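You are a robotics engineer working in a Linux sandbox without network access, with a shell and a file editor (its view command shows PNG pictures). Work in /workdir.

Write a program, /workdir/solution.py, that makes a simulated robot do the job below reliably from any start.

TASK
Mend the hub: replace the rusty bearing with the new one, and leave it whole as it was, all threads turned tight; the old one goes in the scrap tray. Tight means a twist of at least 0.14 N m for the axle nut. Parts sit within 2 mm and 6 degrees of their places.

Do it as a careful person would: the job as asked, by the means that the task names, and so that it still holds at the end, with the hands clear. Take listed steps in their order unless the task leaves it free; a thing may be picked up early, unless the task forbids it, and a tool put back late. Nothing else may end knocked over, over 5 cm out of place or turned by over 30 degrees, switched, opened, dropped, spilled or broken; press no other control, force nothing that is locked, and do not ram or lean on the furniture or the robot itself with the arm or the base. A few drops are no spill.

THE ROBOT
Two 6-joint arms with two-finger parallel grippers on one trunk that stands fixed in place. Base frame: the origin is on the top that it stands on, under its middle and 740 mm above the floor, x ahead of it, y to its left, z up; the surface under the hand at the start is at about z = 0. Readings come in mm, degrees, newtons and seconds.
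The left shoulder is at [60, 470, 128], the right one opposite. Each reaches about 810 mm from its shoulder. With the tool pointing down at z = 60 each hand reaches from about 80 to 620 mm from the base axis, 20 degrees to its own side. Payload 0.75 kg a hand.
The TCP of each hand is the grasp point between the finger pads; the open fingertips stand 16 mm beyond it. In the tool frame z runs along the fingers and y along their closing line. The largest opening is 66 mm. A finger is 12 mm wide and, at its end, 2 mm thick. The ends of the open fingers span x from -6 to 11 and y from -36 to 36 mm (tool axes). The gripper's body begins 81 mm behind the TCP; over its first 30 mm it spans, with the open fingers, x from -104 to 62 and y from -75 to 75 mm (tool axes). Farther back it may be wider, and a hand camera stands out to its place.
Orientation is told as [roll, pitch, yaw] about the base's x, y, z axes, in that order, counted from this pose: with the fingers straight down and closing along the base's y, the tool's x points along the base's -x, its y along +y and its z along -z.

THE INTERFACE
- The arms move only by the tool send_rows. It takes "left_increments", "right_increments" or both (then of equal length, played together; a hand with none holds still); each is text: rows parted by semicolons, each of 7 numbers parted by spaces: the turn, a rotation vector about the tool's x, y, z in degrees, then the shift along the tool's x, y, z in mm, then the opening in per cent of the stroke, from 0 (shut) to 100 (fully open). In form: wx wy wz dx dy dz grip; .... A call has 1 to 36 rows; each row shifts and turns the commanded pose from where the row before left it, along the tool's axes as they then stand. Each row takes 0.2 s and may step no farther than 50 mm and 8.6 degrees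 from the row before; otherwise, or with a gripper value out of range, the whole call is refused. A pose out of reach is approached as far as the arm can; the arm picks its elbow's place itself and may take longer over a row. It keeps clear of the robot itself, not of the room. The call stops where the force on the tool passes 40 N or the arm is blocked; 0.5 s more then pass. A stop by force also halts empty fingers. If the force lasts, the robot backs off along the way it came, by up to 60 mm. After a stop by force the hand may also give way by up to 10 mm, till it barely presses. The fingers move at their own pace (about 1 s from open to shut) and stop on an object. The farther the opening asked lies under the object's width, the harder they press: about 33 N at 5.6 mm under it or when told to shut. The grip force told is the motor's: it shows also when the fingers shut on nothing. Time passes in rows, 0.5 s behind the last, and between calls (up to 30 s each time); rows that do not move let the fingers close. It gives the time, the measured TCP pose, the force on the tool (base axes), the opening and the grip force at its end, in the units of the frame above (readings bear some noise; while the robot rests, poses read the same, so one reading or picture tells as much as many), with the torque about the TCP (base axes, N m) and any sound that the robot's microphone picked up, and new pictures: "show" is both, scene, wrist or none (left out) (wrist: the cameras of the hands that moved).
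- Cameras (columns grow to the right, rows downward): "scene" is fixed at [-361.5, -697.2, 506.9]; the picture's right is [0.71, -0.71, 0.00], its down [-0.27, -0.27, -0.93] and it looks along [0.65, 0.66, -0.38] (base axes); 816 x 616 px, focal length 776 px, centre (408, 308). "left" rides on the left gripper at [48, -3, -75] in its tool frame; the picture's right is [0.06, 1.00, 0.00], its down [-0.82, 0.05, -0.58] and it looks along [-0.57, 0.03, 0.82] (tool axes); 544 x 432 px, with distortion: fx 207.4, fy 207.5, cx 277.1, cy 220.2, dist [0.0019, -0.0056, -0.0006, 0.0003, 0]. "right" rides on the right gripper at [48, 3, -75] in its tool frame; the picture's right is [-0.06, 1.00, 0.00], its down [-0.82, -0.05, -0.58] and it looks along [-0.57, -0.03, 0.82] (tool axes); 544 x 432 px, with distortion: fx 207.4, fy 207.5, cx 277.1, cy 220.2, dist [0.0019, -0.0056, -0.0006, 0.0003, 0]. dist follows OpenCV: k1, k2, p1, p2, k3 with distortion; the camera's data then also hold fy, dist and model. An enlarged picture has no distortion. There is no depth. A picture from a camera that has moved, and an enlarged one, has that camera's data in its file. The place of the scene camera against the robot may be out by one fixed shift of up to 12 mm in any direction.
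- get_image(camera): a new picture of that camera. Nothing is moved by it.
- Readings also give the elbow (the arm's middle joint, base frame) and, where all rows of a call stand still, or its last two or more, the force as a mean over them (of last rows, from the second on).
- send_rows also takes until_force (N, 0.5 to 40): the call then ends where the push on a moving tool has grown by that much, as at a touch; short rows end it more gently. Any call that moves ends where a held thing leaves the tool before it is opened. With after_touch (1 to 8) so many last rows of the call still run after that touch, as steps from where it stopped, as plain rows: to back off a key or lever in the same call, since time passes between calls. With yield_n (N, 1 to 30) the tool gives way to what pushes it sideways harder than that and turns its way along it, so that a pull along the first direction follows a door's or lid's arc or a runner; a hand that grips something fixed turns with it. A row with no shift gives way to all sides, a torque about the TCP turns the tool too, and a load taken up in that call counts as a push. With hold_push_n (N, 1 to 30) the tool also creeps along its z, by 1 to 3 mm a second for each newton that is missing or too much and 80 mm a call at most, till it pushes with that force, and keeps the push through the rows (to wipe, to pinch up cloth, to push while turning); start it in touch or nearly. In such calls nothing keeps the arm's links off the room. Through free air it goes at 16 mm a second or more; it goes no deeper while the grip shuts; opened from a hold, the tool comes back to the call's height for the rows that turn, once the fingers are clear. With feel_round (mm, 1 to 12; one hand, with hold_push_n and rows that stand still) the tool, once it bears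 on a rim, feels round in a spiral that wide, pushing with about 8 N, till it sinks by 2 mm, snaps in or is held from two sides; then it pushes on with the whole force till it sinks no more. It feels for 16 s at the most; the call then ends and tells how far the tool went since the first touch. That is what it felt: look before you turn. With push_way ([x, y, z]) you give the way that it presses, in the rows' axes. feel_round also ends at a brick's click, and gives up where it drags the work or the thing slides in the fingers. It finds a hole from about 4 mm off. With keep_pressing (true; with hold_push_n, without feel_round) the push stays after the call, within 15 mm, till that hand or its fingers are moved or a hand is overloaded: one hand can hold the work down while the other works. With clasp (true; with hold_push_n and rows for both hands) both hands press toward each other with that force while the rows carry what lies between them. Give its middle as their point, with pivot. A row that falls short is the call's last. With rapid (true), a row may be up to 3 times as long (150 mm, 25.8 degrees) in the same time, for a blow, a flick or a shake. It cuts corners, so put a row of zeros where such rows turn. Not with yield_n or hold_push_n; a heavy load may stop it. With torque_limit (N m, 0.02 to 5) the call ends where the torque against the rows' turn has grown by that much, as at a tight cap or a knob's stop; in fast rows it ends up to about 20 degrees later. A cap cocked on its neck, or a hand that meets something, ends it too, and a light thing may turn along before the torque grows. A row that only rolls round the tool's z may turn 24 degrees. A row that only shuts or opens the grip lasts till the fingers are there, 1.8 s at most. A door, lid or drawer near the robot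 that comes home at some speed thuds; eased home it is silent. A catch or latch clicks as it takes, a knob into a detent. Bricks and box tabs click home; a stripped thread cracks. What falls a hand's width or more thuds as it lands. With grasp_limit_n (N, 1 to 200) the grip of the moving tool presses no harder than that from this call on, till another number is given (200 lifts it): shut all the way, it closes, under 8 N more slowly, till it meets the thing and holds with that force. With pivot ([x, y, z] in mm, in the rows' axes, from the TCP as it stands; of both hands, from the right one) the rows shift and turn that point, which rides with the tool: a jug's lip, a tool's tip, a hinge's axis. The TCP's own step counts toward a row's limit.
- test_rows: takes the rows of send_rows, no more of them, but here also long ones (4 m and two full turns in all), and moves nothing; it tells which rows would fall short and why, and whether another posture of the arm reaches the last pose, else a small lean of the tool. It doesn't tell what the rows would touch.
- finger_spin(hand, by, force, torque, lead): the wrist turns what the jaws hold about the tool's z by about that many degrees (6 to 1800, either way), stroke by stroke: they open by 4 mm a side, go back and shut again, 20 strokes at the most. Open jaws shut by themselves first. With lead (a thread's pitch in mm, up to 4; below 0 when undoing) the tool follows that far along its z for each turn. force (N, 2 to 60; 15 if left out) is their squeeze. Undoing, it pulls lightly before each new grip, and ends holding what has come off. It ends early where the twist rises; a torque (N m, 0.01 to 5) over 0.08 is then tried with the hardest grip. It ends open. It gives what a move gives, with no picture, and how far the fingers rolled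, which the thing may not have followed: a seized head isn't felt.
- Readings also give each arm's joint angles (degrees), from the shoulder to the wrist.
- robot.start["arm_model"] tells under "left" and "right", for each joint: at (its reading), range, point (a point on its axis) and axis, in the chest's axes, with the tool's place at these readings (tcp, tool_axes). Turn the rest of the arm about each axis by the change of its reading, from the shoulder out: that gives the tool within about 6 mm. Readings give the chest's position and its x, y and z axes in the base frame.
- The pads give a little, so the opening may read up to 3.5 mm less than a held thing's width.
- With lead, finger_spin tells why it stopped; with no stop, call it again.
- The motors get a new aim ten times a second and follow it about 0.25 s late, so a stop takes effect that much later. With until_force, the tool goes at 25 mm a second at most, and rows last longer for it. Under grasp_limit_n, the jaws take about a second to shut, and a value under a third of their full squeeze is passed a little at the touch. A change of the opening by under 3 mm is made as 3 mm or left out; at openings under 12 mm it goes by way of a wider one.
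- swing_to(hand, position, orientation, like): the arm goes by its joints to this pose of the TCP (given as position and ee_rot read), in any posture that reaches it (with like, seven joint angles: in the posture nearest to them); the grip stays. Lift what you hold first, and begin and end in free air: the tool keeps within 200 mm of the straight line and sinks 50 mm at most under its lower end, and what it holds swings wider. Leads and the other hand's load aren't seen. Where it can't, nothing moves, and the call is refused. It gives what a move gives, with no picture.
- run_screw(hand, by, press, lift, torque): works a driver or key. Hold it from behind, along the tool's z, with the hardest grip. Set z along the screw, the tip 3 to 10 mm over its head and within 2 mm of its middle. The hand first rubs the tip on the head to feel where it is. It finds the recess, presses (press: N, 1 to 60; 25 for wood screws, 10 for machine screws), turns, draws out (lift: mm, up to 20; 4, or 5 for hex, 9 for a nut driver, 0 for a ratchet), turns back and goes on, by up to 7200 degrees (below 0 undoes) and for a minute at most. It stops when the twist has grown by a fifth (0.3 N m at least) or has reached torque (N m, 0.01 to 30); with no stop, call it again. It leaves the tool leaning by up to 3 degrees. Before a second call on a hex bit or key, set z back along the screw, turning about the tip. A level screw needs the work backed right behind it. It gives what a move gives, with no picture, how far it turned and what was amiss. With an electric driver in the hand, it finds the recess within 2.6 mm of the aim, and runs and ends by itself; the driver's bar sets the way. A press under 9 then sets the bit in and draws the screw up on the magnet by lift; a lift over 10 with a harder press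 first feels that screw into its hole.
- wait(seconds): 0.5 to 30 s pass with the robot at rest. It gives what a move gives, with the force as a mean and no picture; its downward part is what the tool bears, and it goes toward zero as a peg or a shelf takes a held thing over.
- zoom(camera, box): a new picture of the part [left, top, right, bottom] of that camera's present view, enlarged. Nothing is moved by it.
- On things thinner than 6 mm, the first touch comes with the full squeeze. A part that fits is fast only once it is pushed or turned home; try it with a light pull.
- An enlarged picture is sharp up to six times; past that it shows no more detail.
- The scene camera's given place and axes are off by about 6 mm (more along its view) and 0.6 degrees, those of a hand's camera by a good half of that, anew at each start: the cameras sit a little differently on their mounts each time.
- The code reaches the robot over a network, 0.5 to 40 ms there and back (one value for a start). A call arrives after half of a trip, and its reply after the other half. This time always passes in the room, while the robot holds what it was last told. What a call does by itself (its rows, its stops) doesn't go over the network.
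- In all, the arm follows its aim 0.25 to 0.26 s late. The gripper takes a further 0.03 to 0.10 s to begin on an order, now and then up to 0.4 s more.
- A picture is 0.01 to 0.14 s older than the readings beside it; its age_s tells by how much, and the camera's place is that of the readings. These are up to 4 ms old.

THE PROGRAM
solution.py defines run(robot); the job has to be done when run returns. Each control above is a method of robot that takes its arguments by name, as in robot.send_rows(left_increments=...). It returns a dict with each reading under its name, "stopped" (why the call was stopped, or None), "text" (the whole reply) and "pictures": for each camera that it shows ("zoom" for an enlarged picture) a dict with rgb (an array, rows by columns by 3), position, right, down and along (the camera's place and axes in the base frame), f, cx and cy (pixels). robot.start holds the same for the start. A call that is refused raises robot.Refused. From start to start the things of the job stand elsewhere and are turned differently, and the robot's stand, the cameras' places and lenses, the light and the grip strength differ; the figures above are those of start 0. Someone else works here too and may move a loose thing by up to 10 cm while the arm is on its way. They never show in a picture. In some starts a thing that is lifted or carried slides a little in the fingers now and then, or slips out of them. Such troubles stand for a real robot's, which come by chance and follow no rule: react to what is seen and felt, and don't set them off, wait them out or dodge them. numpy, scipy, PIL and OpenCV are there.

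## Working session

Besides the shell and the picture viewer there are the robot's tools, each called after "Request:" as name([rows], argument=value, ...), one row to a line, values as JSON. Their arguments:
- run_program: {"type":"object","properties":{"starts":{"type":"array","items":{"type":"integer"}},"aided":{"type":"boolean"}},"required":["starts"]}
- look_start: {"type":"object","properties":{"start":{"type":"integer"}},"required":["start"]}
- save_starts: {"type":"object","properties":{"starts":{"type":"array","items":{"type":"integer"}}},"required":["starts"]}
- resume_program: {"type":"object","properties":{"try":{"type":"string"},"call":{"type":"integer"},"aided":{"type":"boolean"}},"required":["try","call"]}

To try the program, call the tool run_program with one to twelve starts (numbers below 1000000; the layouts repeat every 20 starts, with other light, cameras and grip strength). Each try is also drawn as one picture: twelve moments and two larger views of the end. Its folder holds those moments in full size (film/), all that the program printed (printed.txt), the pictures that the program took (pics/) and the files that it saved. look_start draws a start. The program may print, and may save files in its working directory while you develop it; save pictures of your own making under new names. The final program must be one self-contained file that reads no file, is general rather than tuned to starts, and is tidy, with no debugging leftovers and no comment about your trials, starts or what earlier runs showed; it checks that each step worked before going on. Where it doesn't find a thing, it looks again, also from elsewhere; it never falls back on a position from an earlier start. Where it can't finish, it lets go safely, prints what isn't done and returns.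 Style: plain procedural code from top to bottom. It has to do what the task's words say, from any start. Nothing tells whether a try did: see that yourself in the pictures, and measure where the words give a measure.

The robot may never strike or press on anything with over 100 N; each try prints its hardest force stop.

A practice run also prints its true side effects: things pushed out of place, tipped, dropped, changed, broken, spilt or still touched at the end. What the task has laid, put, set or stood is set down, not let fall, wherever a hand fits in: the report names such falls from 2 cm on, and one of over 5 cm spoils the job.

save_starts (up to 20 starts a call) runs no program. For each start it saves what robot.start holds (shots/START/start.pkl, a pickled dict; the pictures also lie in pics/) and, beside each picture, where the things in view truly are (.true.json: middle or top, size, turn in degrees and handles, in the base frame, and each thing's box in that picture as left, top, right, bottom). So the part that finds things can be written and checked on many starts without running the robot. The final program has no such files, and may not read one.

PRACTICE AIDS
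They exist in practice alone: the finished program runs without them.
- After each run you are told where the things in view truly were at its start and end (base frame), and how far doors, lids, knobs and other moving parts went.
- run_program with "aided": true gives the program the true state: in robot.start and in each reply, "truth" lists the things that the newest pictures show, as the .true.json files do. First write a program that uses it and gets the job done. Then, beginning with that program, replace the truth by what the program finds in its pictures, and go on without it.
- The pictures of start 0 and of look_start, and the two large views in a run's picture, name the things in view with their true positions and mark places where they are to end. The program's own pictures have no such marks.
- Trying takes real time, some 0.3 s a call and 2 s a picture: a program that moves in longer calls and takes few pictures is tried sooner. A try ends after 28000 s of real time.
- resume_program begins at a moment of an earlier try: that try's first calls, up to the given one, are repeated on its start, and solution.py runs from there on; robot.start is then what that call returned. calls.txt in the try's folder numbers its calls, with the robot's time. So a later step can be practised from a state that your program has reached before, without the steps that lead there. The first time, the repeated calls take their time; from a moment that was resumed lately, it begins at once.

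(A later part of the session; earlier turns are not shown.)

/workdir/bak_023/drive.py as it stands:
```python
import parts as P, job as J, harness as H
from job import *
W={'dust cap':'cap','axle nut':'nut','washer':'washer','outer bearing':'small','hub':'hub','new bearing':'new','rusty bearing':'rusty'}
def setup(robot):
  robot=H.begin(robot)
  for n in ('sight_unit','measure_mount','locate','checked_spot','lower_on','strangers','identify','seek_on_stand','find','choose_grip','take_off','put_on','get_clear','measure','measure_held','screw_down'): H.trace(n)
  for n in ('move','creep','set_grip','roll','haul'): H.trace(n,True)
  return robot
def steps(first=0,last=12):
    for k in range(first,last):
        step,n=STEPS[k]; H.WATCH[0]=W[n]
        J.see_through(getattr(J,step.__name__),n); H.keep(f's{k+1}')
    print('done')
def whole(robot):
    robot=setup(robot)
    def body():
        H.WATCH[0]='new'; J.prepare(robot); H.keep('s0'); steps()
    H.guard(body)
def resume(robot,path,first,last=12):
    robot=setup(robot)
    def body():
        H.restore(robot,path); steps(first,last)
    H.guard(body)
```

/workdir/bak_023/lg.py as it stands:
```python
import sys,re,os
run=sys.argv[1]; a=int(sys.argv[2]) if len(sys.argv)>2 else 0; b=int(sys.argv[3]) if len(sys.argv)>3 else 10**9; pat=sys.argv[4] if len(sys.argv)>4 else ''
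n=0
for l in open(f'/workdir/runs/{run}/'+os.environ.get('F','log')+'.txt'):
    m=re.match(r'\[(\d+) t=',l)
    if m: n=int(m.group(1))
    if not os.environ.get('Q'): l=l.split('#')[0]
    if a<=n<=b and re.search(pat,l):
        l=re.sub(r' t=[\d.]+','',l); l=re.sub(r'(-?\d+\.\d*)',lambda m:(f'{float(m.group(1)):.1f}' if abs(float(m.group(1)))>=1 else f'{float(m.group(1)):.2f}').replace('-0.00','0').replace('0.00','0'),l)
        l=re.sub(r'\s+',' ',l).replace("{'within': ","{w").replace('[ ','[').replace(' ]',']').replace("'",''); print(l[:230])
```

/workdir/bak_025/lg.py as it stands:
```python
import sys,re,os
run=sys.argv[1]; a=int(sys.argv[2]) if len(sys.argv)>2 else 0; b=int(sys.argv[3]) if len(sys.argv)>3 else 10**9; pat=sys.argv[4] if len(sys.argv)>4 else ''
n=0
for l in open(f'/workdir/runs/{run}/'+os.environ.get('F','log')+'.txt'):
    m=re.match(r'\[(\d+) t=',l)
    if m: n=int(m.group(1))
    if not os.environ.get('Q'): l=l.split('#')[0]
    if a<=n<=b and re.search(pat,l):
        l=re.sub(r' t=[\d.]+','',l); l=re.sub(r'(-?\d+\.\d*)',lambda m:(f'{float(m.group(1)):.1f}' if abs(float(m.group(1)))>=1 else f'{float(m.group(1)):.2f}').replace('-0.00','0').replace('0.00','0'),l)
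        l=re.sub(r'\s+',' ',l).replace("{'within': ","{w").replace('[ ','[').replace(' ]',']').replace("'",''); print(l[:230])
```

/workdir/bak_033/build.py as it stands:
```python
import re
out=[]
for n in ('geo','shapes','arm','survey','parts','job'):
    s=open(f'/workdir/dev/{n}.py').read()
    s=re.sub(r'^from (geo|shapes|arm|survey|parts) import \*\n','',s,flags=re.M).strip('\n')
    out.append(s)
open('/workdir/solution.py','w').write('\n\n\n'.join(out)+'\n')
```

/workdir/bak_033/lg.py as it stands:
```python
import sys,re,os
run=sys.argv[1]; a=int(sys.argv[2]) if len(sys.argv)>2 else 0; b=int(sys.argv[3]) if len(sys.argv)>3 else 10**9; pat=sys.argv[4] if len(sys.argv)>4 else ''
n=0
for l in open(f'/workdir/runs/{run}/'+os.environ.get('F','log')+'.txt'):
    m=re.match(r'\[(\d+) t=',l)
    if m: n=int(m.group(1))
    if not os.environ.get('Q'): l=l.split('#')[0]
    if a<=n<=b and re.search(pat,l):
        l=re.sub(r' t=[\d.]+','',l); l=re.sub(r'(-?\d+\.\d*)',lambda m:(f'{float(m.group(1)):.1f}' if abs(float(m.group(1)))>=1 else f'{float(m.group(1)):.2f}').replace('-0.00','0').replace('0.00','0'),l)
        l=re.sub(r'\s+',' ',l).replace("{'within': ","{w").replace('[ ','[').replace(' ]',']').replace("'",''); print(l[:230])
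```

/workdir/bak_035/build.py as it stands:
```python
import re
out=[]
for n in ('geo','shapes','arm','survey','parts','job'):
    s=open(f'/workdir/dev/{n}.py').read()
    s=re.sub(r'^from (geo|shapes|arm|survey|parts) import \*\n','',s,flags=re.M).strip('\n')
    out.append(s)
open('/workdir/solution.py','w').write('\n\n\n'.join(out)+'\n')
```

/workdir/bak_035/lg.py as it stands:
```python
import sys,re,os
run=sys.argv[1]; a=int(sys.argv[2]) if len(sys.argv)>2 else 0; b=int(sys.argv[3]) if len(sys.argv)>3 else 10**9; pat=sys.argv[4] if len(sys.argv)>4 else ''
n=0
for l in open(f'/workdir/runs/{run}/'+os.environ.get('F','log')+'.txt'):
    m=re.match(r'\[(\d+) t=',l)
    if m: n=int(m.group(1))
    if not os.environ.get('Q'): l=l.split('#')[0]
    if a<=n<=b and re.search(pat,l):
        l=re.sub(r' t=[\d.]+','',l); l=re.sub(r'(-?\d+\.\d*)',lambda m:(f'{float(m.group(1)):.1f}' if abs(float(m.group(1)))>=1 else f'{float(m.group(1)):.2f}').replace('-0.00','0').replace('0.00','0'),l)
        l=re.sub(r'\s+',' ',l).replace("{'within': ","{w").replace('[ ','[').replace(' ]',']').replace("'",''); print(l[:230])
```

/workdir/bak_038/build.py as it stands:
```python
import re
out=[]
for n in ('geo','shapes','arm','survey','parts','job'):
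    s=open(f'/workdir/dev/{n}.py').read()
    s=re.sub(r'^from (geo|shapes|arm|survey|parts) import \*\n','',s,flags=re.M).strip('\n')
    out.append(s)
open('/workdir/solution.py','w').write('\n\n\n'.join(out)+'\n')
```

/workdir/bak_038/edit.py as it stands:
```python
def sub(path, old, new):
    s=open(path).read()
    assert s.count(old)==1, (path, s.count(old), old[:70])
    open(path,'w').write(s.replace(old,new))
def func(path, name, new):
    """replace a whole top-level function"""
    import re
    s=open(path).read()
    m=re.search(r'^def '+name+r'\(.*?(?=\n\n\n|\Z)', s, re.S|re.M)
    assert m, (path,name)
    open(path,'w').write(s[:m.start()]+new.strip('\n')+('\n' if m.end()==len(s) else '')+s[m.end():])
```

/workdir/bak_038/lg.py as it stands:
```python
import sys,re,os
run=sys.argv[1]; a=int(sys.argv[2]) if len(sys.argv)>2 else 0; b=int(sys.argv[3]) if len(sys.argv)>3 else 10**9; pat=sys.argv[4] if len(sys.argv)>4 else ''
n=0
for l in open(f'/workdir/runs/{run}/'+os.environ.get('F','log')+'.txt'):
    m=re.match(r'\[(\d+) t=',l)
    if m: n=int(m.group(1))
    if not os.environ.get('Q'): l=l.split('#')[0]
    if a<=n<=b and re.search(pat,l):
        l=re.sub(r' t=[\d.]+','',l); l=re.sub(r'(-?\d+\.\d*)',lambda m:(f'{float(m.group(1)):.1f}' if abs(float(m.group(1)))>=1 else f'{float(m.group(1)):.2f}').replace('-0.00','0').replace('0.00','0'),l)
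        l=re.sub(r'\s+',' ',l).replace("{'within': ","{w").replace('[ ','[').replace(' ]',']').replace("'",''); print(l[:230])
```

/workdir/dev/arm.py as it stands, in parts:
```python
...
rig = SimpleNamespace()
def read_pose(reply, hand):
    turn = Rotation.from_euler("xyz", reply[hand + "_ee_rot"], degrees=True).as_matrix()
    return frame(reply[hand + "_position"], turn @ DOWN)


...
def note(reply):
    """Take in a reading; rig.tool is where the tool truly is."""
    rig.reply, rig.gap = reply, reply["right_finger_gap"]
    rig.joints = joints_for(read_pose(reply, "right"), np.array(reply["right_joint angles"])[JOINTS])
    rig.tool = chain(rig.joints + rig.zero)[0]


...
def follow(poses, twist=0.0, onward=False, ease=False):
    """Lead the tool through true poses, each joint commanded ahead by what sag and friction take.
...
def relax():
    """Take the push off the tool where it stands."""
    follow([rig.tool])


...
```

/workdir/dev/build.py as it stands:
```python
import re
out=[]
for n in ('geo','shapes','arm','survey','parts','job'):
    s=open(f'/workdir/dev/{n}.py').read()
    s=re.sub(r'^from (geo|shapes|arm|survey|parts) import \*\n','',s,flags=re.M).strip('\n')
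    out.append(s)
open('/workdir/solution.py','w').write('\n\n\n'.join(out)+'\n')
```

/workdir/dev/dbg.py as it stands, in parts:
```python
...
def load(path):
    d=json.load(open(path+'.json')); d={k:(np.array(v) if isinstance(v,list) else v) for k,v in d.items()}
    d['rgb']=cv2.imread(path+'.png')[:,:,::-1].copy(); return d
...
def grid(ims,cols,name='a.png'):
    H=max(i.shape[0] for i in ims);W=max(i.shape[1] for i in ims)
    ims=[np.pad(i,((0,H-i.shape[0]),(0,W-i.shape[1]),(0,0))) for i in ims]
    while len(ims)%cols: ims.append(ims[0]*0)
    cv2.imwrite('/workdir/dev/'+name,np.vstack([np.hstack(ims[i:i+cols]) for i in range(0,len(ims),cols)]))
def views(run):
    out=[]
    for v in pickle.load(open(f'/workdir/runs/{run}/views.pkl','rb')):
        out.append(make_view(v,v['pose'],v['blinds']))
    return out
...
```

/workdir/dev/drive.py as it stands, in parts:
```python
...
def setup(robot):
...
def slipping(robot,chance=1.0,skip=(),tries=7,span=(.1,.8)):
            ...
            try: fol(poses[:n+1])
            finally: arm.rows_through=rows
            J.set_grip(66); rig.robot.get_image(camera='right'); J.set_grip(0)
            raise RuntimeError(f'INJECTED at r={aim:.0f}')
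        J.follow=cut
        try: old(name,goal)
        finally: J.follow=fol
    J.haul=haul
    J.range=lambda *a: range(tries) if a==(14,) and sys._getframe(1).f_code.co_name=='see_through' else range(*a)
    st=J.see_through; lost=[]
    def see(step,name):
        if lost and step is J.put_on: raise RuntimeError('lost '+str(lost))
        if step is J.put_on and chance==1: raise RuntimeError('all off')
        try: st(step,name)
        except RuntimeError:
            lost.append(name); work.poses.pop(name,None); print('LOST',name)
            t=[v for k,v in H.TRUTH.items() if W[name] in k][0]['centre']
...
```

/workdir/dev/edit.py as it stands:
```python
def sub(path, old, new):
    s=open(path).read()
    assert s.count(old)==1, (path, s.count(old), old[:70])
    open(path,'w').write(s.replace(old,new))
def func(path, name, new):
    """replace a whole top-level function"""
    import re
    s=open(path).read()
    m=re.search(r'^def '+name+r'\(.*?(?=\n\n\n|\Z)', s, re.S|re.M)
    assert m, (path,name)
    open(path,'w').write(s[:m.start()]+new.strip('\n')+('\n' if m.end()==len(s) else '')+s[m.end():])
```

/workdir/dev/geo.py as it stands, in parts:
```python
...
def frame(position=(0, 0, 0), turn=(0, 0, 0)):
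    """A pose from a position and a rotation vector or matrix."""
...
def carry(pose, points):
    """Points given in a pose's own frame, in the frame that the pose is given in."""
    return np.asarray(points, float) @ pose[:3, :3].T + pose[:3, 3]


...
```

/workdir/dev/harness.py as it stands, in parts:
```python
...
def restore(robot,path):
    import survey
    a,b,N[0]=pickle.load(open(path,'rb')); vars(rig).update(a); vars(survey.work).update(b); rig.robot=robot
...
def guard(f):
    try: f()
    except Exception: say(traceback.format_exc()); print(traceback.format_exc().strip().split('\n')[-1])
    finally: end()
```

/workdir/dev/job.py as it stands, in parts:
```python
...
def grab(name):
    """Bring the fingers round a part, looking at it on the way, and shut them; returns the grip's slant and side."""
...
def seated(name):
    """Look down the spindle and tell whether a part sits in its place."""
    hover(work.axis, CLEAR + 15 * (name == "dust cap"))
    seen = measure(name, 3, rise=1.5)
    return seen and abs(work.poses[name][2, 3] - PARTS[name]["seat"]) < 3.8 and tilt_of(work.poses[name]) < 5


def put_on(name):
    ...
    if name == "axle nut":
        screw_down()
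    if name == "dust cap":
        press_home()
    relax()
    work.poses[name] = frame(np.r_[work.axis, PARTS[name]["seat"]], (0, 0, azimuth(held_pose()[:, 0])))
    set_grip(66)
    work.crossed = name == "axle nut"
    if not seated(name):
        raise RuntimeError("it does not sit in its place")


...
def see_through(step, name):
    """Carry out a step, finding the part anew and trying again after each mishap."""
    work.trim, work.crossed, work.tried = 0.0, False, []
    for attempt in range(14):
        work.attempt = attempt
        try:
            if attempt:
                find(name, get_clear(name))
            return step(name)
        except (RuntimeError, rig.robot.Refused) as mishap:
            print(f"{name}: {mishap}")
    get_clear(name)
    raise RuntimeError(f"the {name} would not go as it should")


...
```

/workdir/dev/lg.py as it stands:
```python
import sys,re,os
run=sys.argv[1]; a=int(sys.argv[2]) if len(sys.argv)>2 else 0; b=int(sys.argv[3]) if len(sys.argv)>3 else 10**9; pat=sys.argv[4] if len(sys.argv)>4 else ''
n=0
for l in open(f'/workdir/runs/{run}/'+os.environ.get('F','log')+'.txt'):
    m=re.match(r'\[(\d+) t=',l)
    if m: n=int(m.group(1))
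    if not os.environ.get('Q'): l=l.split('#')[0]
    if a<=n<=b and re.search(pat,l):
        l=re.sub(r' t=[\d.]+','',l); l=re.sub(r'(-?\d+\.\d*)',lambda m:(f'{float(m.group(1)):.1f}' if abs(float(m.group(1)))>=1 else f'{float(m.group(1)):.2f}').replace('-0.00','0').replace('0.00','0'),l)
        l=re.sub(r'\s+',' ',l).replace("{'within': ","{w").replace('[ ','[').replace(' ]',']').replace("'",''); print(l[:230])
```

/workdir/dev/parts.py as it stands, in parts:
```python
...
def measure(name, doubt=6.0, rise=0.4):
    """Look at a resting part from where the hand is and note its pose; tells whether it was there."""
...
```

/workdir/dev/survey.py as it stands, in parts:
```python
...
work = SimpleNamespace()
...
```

```bash
cd /workdir/dev; cat > v40.py <<'EOF'
import sys,glob,pickle,re,numpy as np
for d in sorted(sum([glob.glob('/workdir/runs/'+a+'*') for a in sys.argv[1:]],[])):
    try: V=pickle.load(open(d+'/views.pkl','rb'))
    except Exception: continue
    K={m[2]:int(m[1]) for m in re.finditer(r'\[(\d+) t=[\d.]+\] KEPT (s\d+)',open(d+'/log.txt').read())}
    if 's12' not in K or not V[-1]['truth']: continue
    h0=[np.array(v['truth']['trailer hub']['centre']) for v in V if 'trailer hub' in v['truth']][0]
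    out=[]
    for s in range(7,13):
        t=[v for v in V if v['call']<=K[f's{s}']][-1]['truth']
        n={7:['new bearing'],8:['trailer hub'],9:['trailer hub','small bearing'],10:['trailer hub','thrust washer'],11:['trailer hub','thrust washer'],12:['trailer hub','dust cap']}[s]
        out.append('/'.join('%d,%d'%tuple((np.array(t[k]['centre'])-h0)[:2]) for k in n))
    print(d[-12:],' | '.join(out))
EOF
python v40.py 02 03 | tail -50; python - <<'EOF'
import pickle
V=pickle.load(open('/workdir/runs/036_start369/views.pkl','rb')); print(V[-1]['truth']['trailer hub'])
EOF
```

```text
024_start205 0,0 | 1,1 | 1,0/0,0 | 1,0/0,0 | 1,0/0,0 | 1,1/1,1
024_start206 0,0 | 2,1 | 0,0/0,0 | 0,0/0,0 | 0,0/0,0 | 0,1/0,1
024_start207 0,0 | 0,1 | 0,1/0,0 | 0,0/0,0 | 0,0/0,0 | 0,0/0,0
024_start208 0,0 | 1,0 | 0,1/0,0 | 0,1/0,0 | 0,1/1,0 | 0,1/0,1
024_start210 0,0 | 0,1 | 0,1/0,0 | 0,0/0,0 | 0,0/0,0 | 0,1/0,1
024_start212 0,0 | 1,1 | 0,0/0,0 | 0,0/0,0 | 0,0/0,0 | 0,1/0,1
025_start213 0,0 | 0,1 | -1,1/0,0 | -1,1/0,0 | -1,1/1,0 | -1,0/-1,0
025_start214 0,0 | 1,0 | -1,1/0,0 | -1,1/0,0 | -1,1/0,1 | -1,1/-1,1
025_start215 0,0 | 1,0 | 0,0/0,0 | 1,0/0,1 | 1,0/0,1 | 0,0/0,0
025_start216 0,0 | 0,-2 | 0,0/0,0 | 0,0/0,0 | 0,0/0,1 | 1,1/1,1
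025_start217 0,0 | 0,1 | 0,0/0,0 | 0,0/0,0 | 0,0/0,1 | 0,0/0,0
025_start218 0,0 | 1,1 | 1,1/0,0 | 0,0/0,0 | 0,0/0,0 | 0,1/0,1
025_start221 0,0 | 1,0 | 0,0/0,0 | 0,0/0,0 | 0,0/0,0 | 0,0/0,0
025_start222 0,0 | 0,2 | 0,1/0,0 | 0,1/-1,0 | 0,1/0,-1 | 0,1/0,1
025_start229 0,0 | 1,1 | 0,1/0,0 | 0,1/0,0 | 0,1/0,0 | -1,1/-1,1
028_start239 0,0 | 1,1 | 1,0/0,0 | 1,0/0,0 | 1,0/0,0 | 0,1/0,1
028_start240 0,0 | 0,2 | -1,0/0,0 | 0,1/0,0 | 0,1/1,0 | 0,0/0,0
028_start247 0,0 | 1,1 | -1,0/0,0 | -1,1/0,0 | -1,1/0,0 | 0,1/0,1
029_start246 0,0 | 1,0 | 1,0/0,0 | 1,0/0,0 | 1,0/1,0 | 1,1/1,1
029_start303 0,0 | 0,1 | 0,0/0,0 | 0,1/0,0 | 0,1/1,0 | 1,1/1,1
029_start304 0,0 | 1,1 | 0,1/0,0 | 0,1/0,0 | 0,1/-1,0 | 0,0/0,0
029_start307 0,0 | 1,0 | 0,0/0,0 | 0,0/0,1 | 0,0/0,1 | 0,0/0,0
029_start308 -110,-55 | -25,-175 | -25,-175/-114,-134 | 0,1/0,1 | 0,1/0,1 | 0,1/0,1
029_start309 0,0 | 0,2 | -1,1/0,0 | -1,1/0,1 | -1,1/0,1 | 0,1/0,1
029_start311 0,0 | 0,1 | 1,0/0,0 | 1,0/1,0 | 1,0/0,0 | 0,1/0,1
029_start312 0,0 | -1,1 | -1,1/0,0 | -1,1/0,0 | -1,1/0,1 | 0,1/0,1
029_start314 0,0 | 0,1 | 0,0/0,0 | 0,0/0,0 | 0,0/0,0 | 0,1/0,1
029_start317 0,0 | 1,1 | 0,0/0,0 | 0,1/0,0 | 0,1/1,0 | 1,1/1,1
029_start318 0,0 | 1,0 | 0,-1/0,0 | 0,0/0,0 | 0,0/0,0 | 0,-1/0,-1
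030_start305 0,0 | 1,2 | 0,0/0,0 | 0,0/0,-1 | 0,0/0,-1 | 0,0/0,0
030_start321 0,0 | 0,1 | 0,1/0,0 | 0,1/0,0 | 0,1/0,0 | 0,1/0,1
030_start322 0,0 | 0,1 | 0,0/0,0 | 0,1/0,1 | 0,1/0,1 | 0,1/0,1
030_start330 0,0 | 0,-1 | -1,1/0,0 | -1,1/0,-1 | -1,1/0,-1 | 0,2/0,2
030_start333 0,0 | 0,1 | 0,1/0,0 | 0,1/0,0 | 0,1/0,0 | 0,1/0,1
030_start336 0,0 | 1,-1 | 0,1/0,0 | 0,1/0,0 | 0,1/0,0 | 0,1/0,1
034_start362 0,0 | -1,1 | -1,0/0,0 | -1,0/0,0 | -1,0/0,0 | 0,0/0,0
034_start365 0,0 | 0,2 | -1,1/0,0 | 0,0/0,0 | 0,0/0,0 | 0,0/0,0
034_start376 0,0 | 1,0 | 1,0/0,0 | 0,0/0,1 | 0,0/0,1 | 1,1/1,1
034_start381 0,0 | 1,1 | 0,1/0,0 | 0,1/0,0 | 0,1/0,0 | 0,1/0,1
034_start384 0,0 | 2,1 | 0,0/0,0 | 0,0/0,0 | 0,0/0,0 | 1,0/1,0
035_start370 0,0 | -1,1 | -1,0/0,0 | 0,0/0,0 | 0,0/0,1 | -1,1/-1,1
035_start386 0,0 | 0,1 | -1,1/0,0 | -1,1/0,0 | -1,1/0,1 | 0,1/0,1
035_start388 0,0 | 0,1 | 1,0/0,0 | 0,1/0,0 | 0,1/0,1 | 0,1/0,1
035_start392 0,0 | -1,0 | -1,0/0,0 | -1,0/0,0 | -1,0/0,1 | -1,0/-1,0
035_start399 0,0 | 1,1 | 0,1/0,0 | 0,1/0,0 | 0,1/1,0 | 1,1/1,1
036_start364 0,0 | 1,1 | 0,1/0,0 | 0,1/1,0 | 0,1/0,1 | 0,1/0,1
036_start369 0,0 | -1,0 | 0,0/0,0 | 0,0/0,0 | 0,0/0,0 | 0,0/0,0
036_start383 0,0 | 0,0 | 0,-1/0,0 | -1,0/0,0 | -1,0/0,-1 | -1,0/-1,0
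036_start388 0,0 | 0,1 | -1,1/0,0 | -1,1/0,0 | -1,1/0,0 | 0,1/0,1
036_start391 0,0 | 0,1 | 0,1/0,0 | 0,1/0,1 | 0,1/0,1 | 0,1/0,1
{'name': 'trailer hub', 'centre': [175.0, -100.0, 67.0], 'size': [132.0, 132.0, 40.0], 'yaw': -89.0, 'tilt': 0, 'foot_top_z': [47.0, 87.0]}
```

View /workdir/runs/039_start406/film.png

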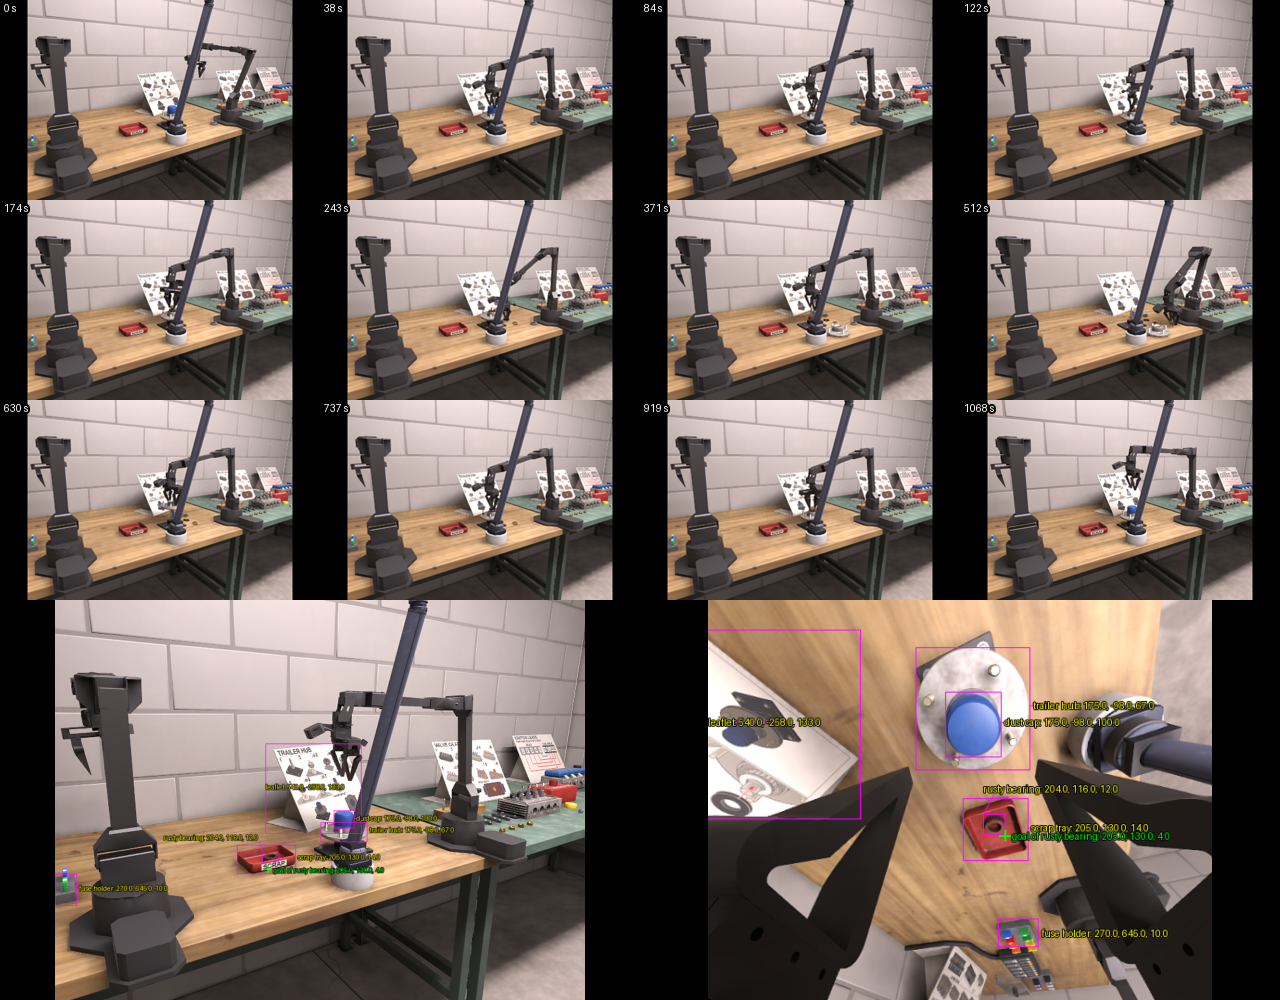

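```bash
cd /workdir/dev; cat >> drive.py <<'EOF'
def play_test(robot,path):
    robot=setup(robot)
    def body():
        H.restore(robot,path); rig.command=read_pose(robot.start,'right'); note(robot.start); H.WATCH[0]='hub'
        J.grab('dust cap'); home=rig.tool.copy()
        for a in (0,20,40,60,90,130,180,220,270,310):
            d=carry(frame(turn=(0,0,a)),(1,0,0))
            J.follow([home]); J.follow([frame(9*d)@home]); F=rig.reply['right_contact_force']; t=(rig.tool-home)[:2,3]; J.relax(); J.measure('hub',3)
            print(a,F,t.round(1),(work.poses['hub'][:2,3]-work.axis).round(1),H.tr('trailer hub|cap'))
    H.guard(body)
EOF
cat > ../solution.py <<'EOF'
import sys
sys.path.insert(0,'/workdir/dev')
import drive
def run(robot):
    drive.play_test(robot,'/workdir/runs/036_start369/s12.pkl')
EOF
```

```text
(no output)
```

Request:
resume_program(try="036_start369", call=994, aided=true)

```text
start 369: the program ran to its end; ended at 1212 s after 58 calls; force stops 0; side effects: dust cap is still touched; picture: runs/040_start369/film.png
truly, at the start (base frame, mm): new bearing middle [287.0, -80.0, 8.0], turned -169.0 degrees; trailer hub middle [175.0, -100.0, 67.0], turned -90.0 degrees; dust cap middle [175.0, -100.0, 100.0], turned -90.0 degrees; scrap tray top [205.0, 130.0, 4.0], turned -90.0 degrees; leaflet middle [483.0, -208.0, 133.0], turned -106.0 degrees; scrap tray middle [205.0, 130.0, 14.0], turned -90.0 degrees
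truly, at the end (base frame, mm): new bearing middle [175.0, -100.0, 50.0], turned 180.0 degrees; trailer hub middle [175.0, -101.0, 67.0], turned -88.0 degrees; dust cap middle [175.0, -101.0, 100.0], turned 51.0 degrees; rusty bearing middle [207.0, 114.0, 12.0], turned -88.0 degrees; scrap tray top [205.0, 130.0, 4.0], turned -90.0 degrees; scrap tray middle [205.0, 130.0, 14.0], turned -90.0 degrees; leaflet middle [483.0, -208.0, 133.0], turned -106.0 degrees; fuse holder middle [270.0, 645.0, 10.0], turned -90.0 degrees
0 [-7.4, -11.2, 1.4] [0.8 0.2] [0.  0.7] /trail 175 -100 67 t0 y-88 /dust  175 -100 100 t0 y51
20 [-8.0, -14.1, 1.4] [0.9 0.3] [-0.1  0.6] /trail 175 -100 67 t0 y-88 /dust  176 -100 100 t1 y51
40 [-7.2, -17.3, 3.5] [0.7 0.6] [0.1 0.9] /trail 175 -99 67 t0 y-88 /dust  175 -99 100 t0 y51
60 [-6.8, -19.3, 4.5] [0.7 0.9] [0.1 0.9] /trail 175 -99 67 t0 y-88 /dust  175 -99 100 t0 y51
90 [-2.3, -20.0, 3.7] [0.6 1. ] [-0.  1.] /trail 175 -99 67 t0 y-89 /dust  175 -99 100 t0 y51
130 [0.8, -15.8, 0.4] [0.3 0.9] [-0.   0.8] /trail 175 -99 67 t0 y-89 /dust  175 -99 100 t0 y50
180 [9.0, 10.8, -0.8] [-0.3  0. ] [-0.   0.4] /trail 175 -100 67 t1 y-89 /dust  175 -100 101 t1 y50
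220 [8.5, 18.0, -0.2] [-0.2 -0.4] [-0.2  0.5] /trail 175 -100 67 t1 y-89 /dust  175 -100 100 t1 y50
270 [4.5, 20.9, 0.0] [-0.1 -0.7] [-0.3 -0.2] /trail 175 -101 67 t0 y-89 /dust  175 -101 100 t0 y51
310 [1.7, 14.0, -0.5] [ 0.2 -1.3] [-0.3 -0.4] /trail 175 -101 67 t0 y-88 /dust  175 -101 100 t0 y51
```

```bash
cd /workdir/dev; python build.py; cmp ../solution.py ../bak_038/solution_built.py && echo "same as the version tried on 404-415"; ls ../runs | tail -3; ls ../runs/039_start406 ../runs/039_start406/pics | head -20; ls ../runs/039_start406/pics | wc -l; tail -40 ../runs/039_start406/calls.txt | tr '\n' ';' | cut -c1-1200
```

```text
same as the version tried on 404-415
039_start414
039_start415
040_start369
../runs/039_start406:
calls.txt
film
film.png
pics
printed.txt
solution.py

../runs/039_start406/pics:
000_left.json
000_left.png
000_right.json
000_right.png
000_scene.json
000_scene.png
002_zoom.json
002_zoom.png
003_right.json
003_right.png
005_right.json
204
883 1019.4 s send_rows;884 1020.8 s send_rows;885 1021.5 s send_rows;886 1021.5 s zoom;887 1022.7 s send_rows;888 1025.0 s send_rows;889 1025.0 s zoom;890 1026.5 s send_rows;891 1027.8 s send_rows;892 1029.2 s send_rows;893 1030.6 s send_rows;894 1032.1 s send_rows;895 1033.6 s send_rows;896 1035.2 s send_rows;897 1036.7 s send_rows;898 1038.2 s send_rows;899 1039.7 s send_rows;900 1041.2 s send_rows;901 1042.8 s send_rows;902 1044.3 s send_rows;903 1045.8 s send_rows;904 1047.3 s send_rows;905 1048.8 s send_rows;906 1050.3 s send_rows;907 1051.9 s send_rows;908 1053.4 s send_rows;909 1054.9 s send_rows;910 1056.4 s send_rows;911 1058.0 s send_rows;912 1059.5 s send_rows;913 1061.0 s send_rows;914 1062.5 s send_rows;915 1063.2 s send_rows;916 1063.2 s zoom;917 1064.1 s send_rows;918 1064.8 s send_rows;919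 1065.8 s send_rows;920 1066.9 s send_rows;921 1066.9 s zoom;922 1068.1 s send_rows;
```

```bash
cd /workdir/dev; for r in 030_start330 036_start388; do echo $r; n=$(grep -o '^\[[0-9]* t=[0-9.]*\] KEPT s12' ../runs/$r/log.txt | grep -o '[0-9]*' | head -1); F=steps python lg.py $r $((n-26)) $n | cut -c1-150; done
```

```text
030_start330
[818] 5 [181.1 -104.0 123.5 -0.53 -0.06 -107.9] gap 54.3 F [-0.40, 0.30, 2.0] Tz 0.06 /dust 175 -99 120 t0 y-137 
[819] 5 [180.2 -105.4 120.2 -0.33 0.29 -108.1] gap 54.3 F [-1.7, -6.2, -0.60] Tz 0.11 /dust 174 -100 116 t1 y-137 
[820] 5 [180.5 -104.1 120.0 -0.52 -0.07 -107.9] gap 54.3 F [-1.4, 0, 1.1] Tz 0.14 /dust 174 -99 116 t0 y-137 
[821] 5 [180.7 -103.6 118.0 -0.55 -0.19 -108.3] gap 54.3 F [1.1, 1.1, 1.6] Tz 0.13 /dust 175 -99 114 t0 y-137 
[822] 5 [180.7 -104.4 116.2 -0.54 -0.19 -108.3] gap 54.3 F [0.70, 1.3, 1.1] Tz 0.12 /dust 175 -99 112 t0 y-137 
[823] 5 [181.0 -103.7 113.5 -0.70 -0.45 -108.1] gap 54.3 F [1.0, 1.0, 2.6] Tz 0.18 /dust 175 -98 110 t0 y-137 
[824] 5 [180.8 -104.0 110.6 -0.59 -0.06 -108.0] gap 54.3 F [-0.30, -1.9, 2.2] Tz 0.17 /dust 175 -99 107 t0 y-137 
[825] 5 [180.6 -103.4 108.9 -0.51 -0.19 -108.0] gap 54.3 F [0.90, 0.90, 2.5] Tz 0.16 /dust 175 -98 105 t0 y-137 
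[826] 5 [180.7 -104.5 105.5 -0.60 -0.26 -107.8] gap 54.3 F [0.10, -0.10, 1.5] Tz 0.13 /dust 175 -99 102 t0 y-137 
[827] 5 [180.5 -103.8 105.1 -0.54 -0.47 -107.6] gap 54.3 F [-0.90, -3.2, 6.8] Tz 0.19 /dust 175 -99 101 t0 y-137 
[828] 5 [180.8 -103.4 105.0 -0.61 -0.69 -108.2] gap 54.3 F [0.70, -1.1, 9.2] Tz 0.17 /dust 175 -98 101 t0 y-138 
[829] 5 [180.9 -103.3 105.0 -0.61 -0.75 -107.5] gap 54.3 F [1.6, 4.0, 6.5] Tz 0.18 /dust 175 -98 101 t0 y-137 
[830] 5 [181.3 -103.3 105.2 -0.62 -0.84 -107.4] gap 54.3 F [-0.40, -3.1, 6.8] Tz 0.13 /dust 175 -98 101 t0 y-137 
[831] 5 [181.4 -103.3 105.1 -0.69 -1.1 -107.8] gap 54.3 F [1.5, -0.20, 10.3] Tz 0.19 /dust 175 -98 101 t0 y-137 
[832] 5 [181.3 -103.3 105.1 -0.69 -1.1 -107.5] gap 54.3 F [0.40, -0.80, 11.5] Tz 0.18 /dust 175 -98 101 t0 y-137 
[833] 5 [181.3 -103.3 105.0 -0.73 -1.2 -107.7] gap 54.3 F [0.30, -3.1, 16.0] Tz 0.24 /dust 175 -98 101 t0 y-137 
[834] 5 [181.3 -103.2 105.0 -0.75 -1.3 -107.8] gap 54.3 F [-2.7, -10.4, 13.6] Tz 0.20 /dust 175 -98 101 t0 y-137 
[835] 5 [181.4 -103.2 104.9 -0.80 -1.5 -107.7] gap 54.3 F [-2.3, -6.1, 17.9] Tz 0.29 /dust 175 -98 101 t0 y-137 
[836] 5 [181.4 -103.1 104.7 -0.82 -1.6 -107.7] gap 54.3 F [-0.40, -4.3, 20.2] Tz 0.31 /dust 175 -98 101 t0 y-138 
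[837] 5 [181.3 -103.7 103.5 -0.81 -1.6 -107.7] gap 54.0 F [-1.3, -5.4, 21.1] Tz 0.31 /dust 175 -98 100 t0 y-138 
[838] 1 [181.5 -103.9 103.7 -0.80 -1.5 -107.8] gap 54.0 F [-1.2, -2.3, -5.4] Tz -0.04 /dust 175 -99 100 t0 y-138 
[840] 1 [181.4 -103.8 103.7 -0.79 -1.6 -109.3] gap 54.0 F [0.80, 3.4, -2.0] Tz 0.17 /dust 175 -98 100 t0 y-140 
[841] 1 [181.4 -103.8 103.7 -0.79 -1.6 -109.4] gap 54.0 F [0.40, 0.80, -1.1] Tz 0.10 /dust 175 -98 100 t0 y-140 
[842] 1 [181.5 -103.6 103.8 -0.80 -1.6 -109.4] gap 66.0 F [-0.20, -1.3, -2.7] Tz -0.01 /dust 175 -98 100 t0 y-140 
[843] 3 [180.5 -103.8 170.5 0.01 -0.18 -108.4] gap 66.0 F [-0.20, -0.20, -5.7] Tz -0.08 /dust 175 -98 100 t0 y-140 
036_start388
[1052] 5 [174.1 -98.3 131.4 0.13 0.20 -106.3] gap 54.8 F [0.20, 0.40, 3.3] Tz 0.14 /dust 175 -100 127 t0 y-61 
[1053] 5 [173.9 -98.8 129.0 0.18 0.39 -106.5] gap 54.8 F [-0.40, -3.9, 1.2] Tz 0.12 /dust 175 -101 125 t0 y-61 
[1054] 5 [174.2 -98.5 126.8 0.03 0.22 -106.5] gap 54.8 F [-0.40, 0.90, 1.8] Tz 0.12 /dust 175 -100 122 t0 y-61 
[1055] 5 [174.5 -97.7 125.4 0.01 0.12 -106.7] gap 54.8 F [0.50, -0.20, 1.0] Tz 0.12 /dust 175 -99 121 t0 y-61 
[1056] 5 [173.8 -97.9 123.9 0.23 0.17 -106.5] gap 54.8 F [-0.10, 0.60, 1.8] Tz 0.15 /dust 175 -100 119 t0 y-61 
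[1057] 5 [174.2 -98.5 121.7 0.06 0.31 -107.0] gap 54.8 F [0, -2.0, 1.8] Tz 0.07 /dust 175 -100 117 t0 y-62 
[1058] 5 [174.1 -98.0 119.2 0.13 0.19 -106.6] gap 54.8 F [0.80, 1.6, 2.1] Tz 0.16 /dust 175 -100 115 t0 y-61 
[1059] 5 [174.2 -98.0 116.9 0.11 0.09 -106.8] gap 54.8 F [0.40, 1.6, 4.3] Tz 0.09 /dust 175 -100 112 t0 y-61 
[1060] 5 [173.8 -99.1 112.8 0.22 0.48 -106.7] gap 54.8 F [-0.20, -1.1, 1.0] Tz 0.14 /dust 175 -101 108 t1 y-61 
[1061] 5 [174.2 -97.5 112.1 -0.02 0.02 -106.9] gap 54.8 F [1.1, 2.3, 2.3] Tz 0.12 /dust 175 -99 107 t0 y-62 
[1062] 5 [174.0 -97.7 110.4 0.08 0 -106.5] gap 54.8 F [0.20, -1.3, 1.1] Tz 0.16 /dust 175 -100 106 t0 y-61 
[1063] 5 [174.2 -97.4 108.9 -0.04 -0.07 -106.7] gap 54.8 F [0.50, 1.1, 3.3] Tz 0.12 /dust 175 -99 105 t0 y-61 
[1064] 5 [173.9 -97.0 105.7 0.06 -0.10 -106.3] gap 54.8 F [-0.70, -1.1, 5.5] Tz 0.16 /dust 174 -99 101 t0 y-61 
[1065] 5 [174.2 -96.7 105.6 -0.06 -0.17 -106.3] gap 54.8 F [1.3, 3.4, 10.0] Tz 0.18 /dust 175 -99 101 t0 y-61 
[1066] 5 [174.4 -96.6 105.7 -0.08 -0.26 -106.0] gap 54.8 F [1.0, 3.9, 9.5] Tz 0.13 /dust 175 -99 101 t0 y-61 
[1067] 5 [174.3 -96.6 105.7 -0.08 -0.26 -105.5] gap 54.8 F [-0.60, -0.40, 6.9] Tz 0.19 /dust 175 -99 101 t0 y-60 
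[1068] 5 [174.4 -96.6 105.6 -0.20 -0.33 -105.8] gap 54.8 F [-0.10, -3.2, 10.9] Tz 0.17 /dust 175 -98 101 t0 y-60 
[1069] 5 [174.6 -96.5 105.6 -0.23 -0.43 -106.0] gap 54.8 F [-0.30, -3.7, 10.4] Tz 0.10 /dust 175 -98 101 t0 y-61 
[1070] 5 [174.6 -96.6 105.4 -0.34 -0.82 -106.0] gap 54.8 F [-1.5, -10.7, 12.0] Tz 0.19 /dust 175 -98 101 t0 y-61 
[1071] 5 [174.4 -96.7 104.5 -0.28 -0.62 -106.0] gap 54.8 F [0.10, -3.4, 15.0] Tz 0.22 /dust 175 -99 100 t0 y-61 
[1072] 1 [174.4 -96.7 104.5 -0.28 -0.62 -106.0] gap 54.8 F [-0.60, -3.8, -2.5] Tz 0.07 /dust 175 -99 100 t0 y-61 
[1074] 1 [174.3 -96.9 104.5 -0.23 -0.53 -104.0] gap 54.8 F [-0.90, -4.3, -5.5] Tz -0.15 /dust 175 -99 100 t0 y-59 
[1075] 1 [174.0 -96.8 104.5 -0.23 -0.53 -104.0] gap 54.8 F [-0.10, -1.0, -2.9] Tz -0.04 /dust 175 -99 100 t0 y-59 
[1076] 1 [174.3 -96.8 104.5 -0.23 -0.53 -104.0] gap 65.8 F [0.20, -2.2, -1.9] Tz 0.05 /dust 175 -99 100 t0 y-59 
[1077] 3 [173.6 -98.9 171.2 -0.12 -0.26 -107.0] gap 65.8 F [0.50, 0.40, -4.3] Tz 0.13 /dust 175 -99 100 t0 y-59 
```

```bash
cd /workdir/dev; cat >> drive.py <<'EOF'
def play_test2(robot,path):
    robot=setup(robot)
    def body():
        H.restore(robot,path); rig.command=read_pose(robot.start,'right'); note(robot.start); H.WATCH[0]='hub'
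        J.grab('dust cap'); home=rig.tool.copy()
        def show(tag):
            J.measure('hub',3); print(tag,rig.reply['right_contact_force'],(rig.tool-home)[:2,3].round(1),(work.poses['hub'][:2,3]-work.axis).round(1),H.tr('trailer hub|cap'))
        for a in (90,270,45,225,0,180,70):
            d=carry(frame(turn=(0,0,a)),(1,0,0))
            for _ in range(2): J.follow([frame(7*d)@home],twist=12)
            show(f'{a} pushed'); J.relax(); show('  relaxed')
            J.follow([frame(np.r_[work.axis-work.poses['hub'][:2,3],0])@rig.tool],twist=8); show('  centred')
    H.guard(body)
EOF
cat > ../solution.py <<'EOF'
import sys
sys.path.insert(0,'/workdir/dev')
import drive
def run(robot):
    drive.play_test2(robot,'/workdir/runs/036_start369/s12.pkl')
EOF
```

```text
(no output)
```

Request:
resume_program(try="036_start369", call=994, aided=true)

```text
start 369: the program ran to its end; ended at 1227 s after 65 calls; force stops 0; side effects: dust cap is still touched; picture: runs/041_start369/film.png
truly, at the start (base frame, mm): new bearing middle [287.0, -80.0, 8.0], turned -169.0 degrees; trailer hub middle [175.0, -100.0, 67.0], turned -90.0 degrees; dust cap middle [175.0, -100.0, 100.0], turned -90.0 degrees; scrap tray top [205.0, 130.0, 4.0], turned -90.0 degrees; leaflet middle [483.0, -208.0, 133.0], turned -106.0 degrees; scrap tray middle [205.0, 130.0, 14.0], turned -90.0 degrees
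truly, at the end (base frame, mm): trailer hub middle [175.0, -99.0, 67.0], turned -92.0 degrees; dust cap middle [175.0, -99.0, 102.0], turned 51.0 degrees; rusty bearing middle [207.0, 114.0, 12.0], turned -88.0 degrees; scrap tray top [205.0, 130.0, 4.0], turned -90.0 degrees; scrap tray middle [205.0, 130.0, 14.0], turned -90.0 degrees; leaflet middle [483.0, -208.0, 133.0], turned -106.0 degrees; fuse holder middle [270.0, 645.0, 10.0], turned -90.0 degrees
90 pushed [-0.2, -12.2, 3.0] [0.3 1.5] [0.  1.5] /trail 175 -99 67 t0 y-88 /dust  175 -99 100 t0 y51
  relaxed [1.3, 3.1, 0.9] [0.3 1.5] [-0.   1.5] /trail 175 -99 67 t0 y-88 /dust  175 -99 100 t0 y51
  centred [1.1, 2.5, -4.3] [0.  0.9] [-0.2  0.8] /trail 175 -100 67 t0 y-87 /dust  175 -100 100 t0 y51
270 pushed [3.9, 14.9, -0.8] [-0.1 -1.4] [-0.3 -0.5] /trail 175 -101 67 t0 y-88 /dust  175 -101 100 t0 y51
  relaxed [0.9, 1.2, 0.1] [-0.  -1.4] [-0.2 -0.6] /trail 175 -101 67 t0 y-88 /dust  175 -101 100 t0 y50
  centred [-0.5, -5.6, 2.1] [-0.1 -0.6] [-0.3  0. ] /trail 175 -100 67 t0 y-88 /dust  175 -100 100 t0 y51
45 pushed [-4.3, -10.8, 5.3] [0.8 1.3] [0.2 0.7] /trail 175 -99 67 t0 y-87 /dust  175 -99 100 t0 y51
  relaxed [0.3, 1.1, 0.0] [0.8 1.3] [0.2 0.7] /trail 175 -99 67 t0 y-87 /dust  175 -99 100 t0 y51
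  centred [3.4, 10.3, 0.3] [0.2 0.9] [-0.3  0.3] /trail 175 -100 67 t0 y-86 /dust  175 -100 100 t0 y52
225 pushed [9.9, 17.1, -3.8] [-0.3 -0.6] [-0.3 -0.3] /trail 175 -101 67 t1 y-88 /dust  174 -101 100 t1 y50
  relaxed [0.3, -1.7, -0.1] [-0.1 -0.7] [-0.  -0.3] /trail 175 -101 67 t1 y-88 /dust  174 -101 100 t1 y50
  centred [0.4, -2.2, 0.5] [-0.1 -0.6] [-0.  -0.4] /trail 175 -101 67 t1 y-87 /dust  174 -101 100 t1 y51
0 pushed [-3.0, -0.8, -4.9] [0.8 0.1] [ 0.1 -0.2] /trail 175 -101 67 t0 y-87 /dust  175 -101 100 t0 y51
  relaxed [1.9, 3.3, 0.9] [0.8 0.2] [ 0.1 -0.1] /trail 175 -101 67 t0 y-87 /dust  175 -101 100 t0 y51
  centred [0.1, -4.3, -0.1] [ 0.2 -0.1] [-0.4 -0.4] /trail 175 -101 67 t0 y-87 /dust  175 -101 100 t0 y51
180 pushed [5.2, 2.0, -2.3] [-0.9 -0.5] [-0.7 -0.3] /trail 174 -101 67 t0 y-91 /dust  174 -101 103 t1 y50
  relaxed [0.5, -0.4, -0.3] [-0.7 -0.5] [-0.6 -0.4] /trail 174 -101 67 t0 y-91 /dust  174 -101 103 t1 y50
  centred [-3.7, -7.9, -0.4] [0.1 0. ] [-0.6 -0.5] /trail 174 -101 67 t0 y-91 /dust  175 -100 102 t1 y51
70 pushed [-3.0, -13.5, 4.2] [0.8 2.4] [-0.1  1.5] /trail 175 -99 67 t0 y-92 /dust  175 -98 101 t0 y51
  relaxed [2.1, 3.9, 2.8] [0.8 2.4] [0.  1.4] /trail 175 -99 67 t0 y-92 /dust  175 -98 101 t0 y51
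  centred [3.1, 7.4, 0.0] [0.8 1.8] [0.1 1.6] /trail 175 -99 67 t0 y-92 /dust  175 -99 102 t0 y51
```

```bash
cd /workdir/dev; python build.py; cmp ../solution.py ../bak_038/solution_built.py && echo restored
```

```text
restored
```

```bash
cd /workdir/dev; grep -h "heard" ../runs/041_start369/log.txt; echo ---; for r in 036_start364 036_start369 036_start383 036_start388 036_start391 035_start370 035_start386 035_start392; do echo -n "$r: "; grep -ho "^\[[0-9]*\|heard: [a-z, ]*\|KEPT s11" ../runs/$r/log.txt | awk '/^\[/{n=$0;next}{printf "%s %s; ",n,$0}' | sed 's/heard: //g'; echo; done; cat ../runs/039_start409/printed.txt | head -3
```

```text
[1046 t=1217.0] TEXT ['heard: pop']
---
036_start364: [52 pop; [1344 KEPT s11; [1515 snap; 
036_start369: [57 pop; [736 thud; [850 KEPT s11; [986 snap; 
036_start383: [51 pop; [847 thud; [934 thud; [1134 KEPT s11; [1181 snap; 
036_start388: [52 pop; [748 thud; [1022 KEPT s11; [1071 snap; 
036_start391: [57 pop; [991 KEPT s11; [1030 thud; [1102 snap; 
035_start370: [53 pop; [746 thud; [1023 KEPT s11; [1046 thud; [1156 snap; 
035_start386: [56 pop; [1052 thud; [1362 KEPT s11; [1422 snap; 
035_start392: [67 pop; [233 thud; [375 thud; [1072 KEPT s11; [1410 snap; 
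washer: it slipped out of the fingers
washer: the fingers cannot get at it
washer: the fingers cannot get at it
```

View /workdir/runs/039_start409/film.png

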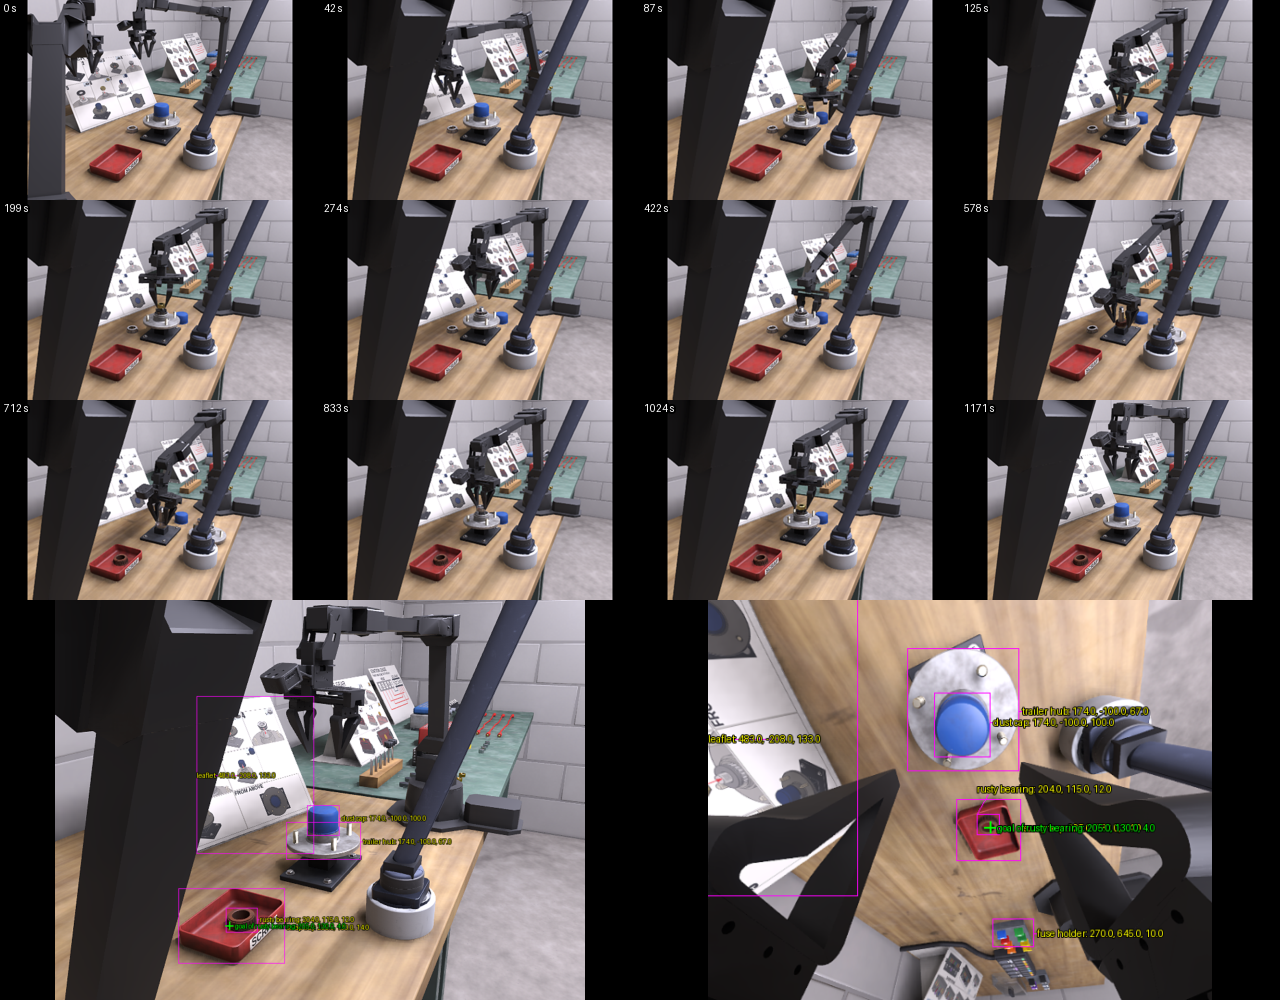

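```bash
cd /workdir/dev; cat > /tmp/e7.py <<'EOF'
import sys; sys.path.insert(0,'/workdir/dev')
from edit import *
J='/workdir/dev/job.py'
sub(J,'''    if not seated(name):
        raise RuntimeError("it does not sit in its place")''','''    popped_off = "pop" in rig.heard.partition("snap")[2]
    if popped_off or not seated(name):
        raise RuntimeError("it does not sit in its place")''')
sub(J,"    for attempt in range(14):\n        work.attempt","    for attempt in range(20):\n        work.attempt")
EOF
python /tmp/e7.py; sed -i 's/a==(14,)/a==(20,)/' drive.py; python - <<'EOF'
import glob,cv2,json,numpy as np
from dbg import grid
fs=sorted(glob.glob('/workdir/runs/039_start412/pics/*.png'),key=lambda f:int(f.split('/')[-1].split('_')[0]))
sel=[f for f in fs if 505<int(f.split('/')[-1].split('_')[0])<600]
ims=[]
for f in sel[:24]:
    im=cv2.resize(cv2.imread(f),(250,199)); cv2.putText(im,f.split('/')[-1][:3],(4,16),0,.55,(0,255,255),2); ims.append(im)
grid(ims,6); print(len(sel))
EOF
```

```text
11
```

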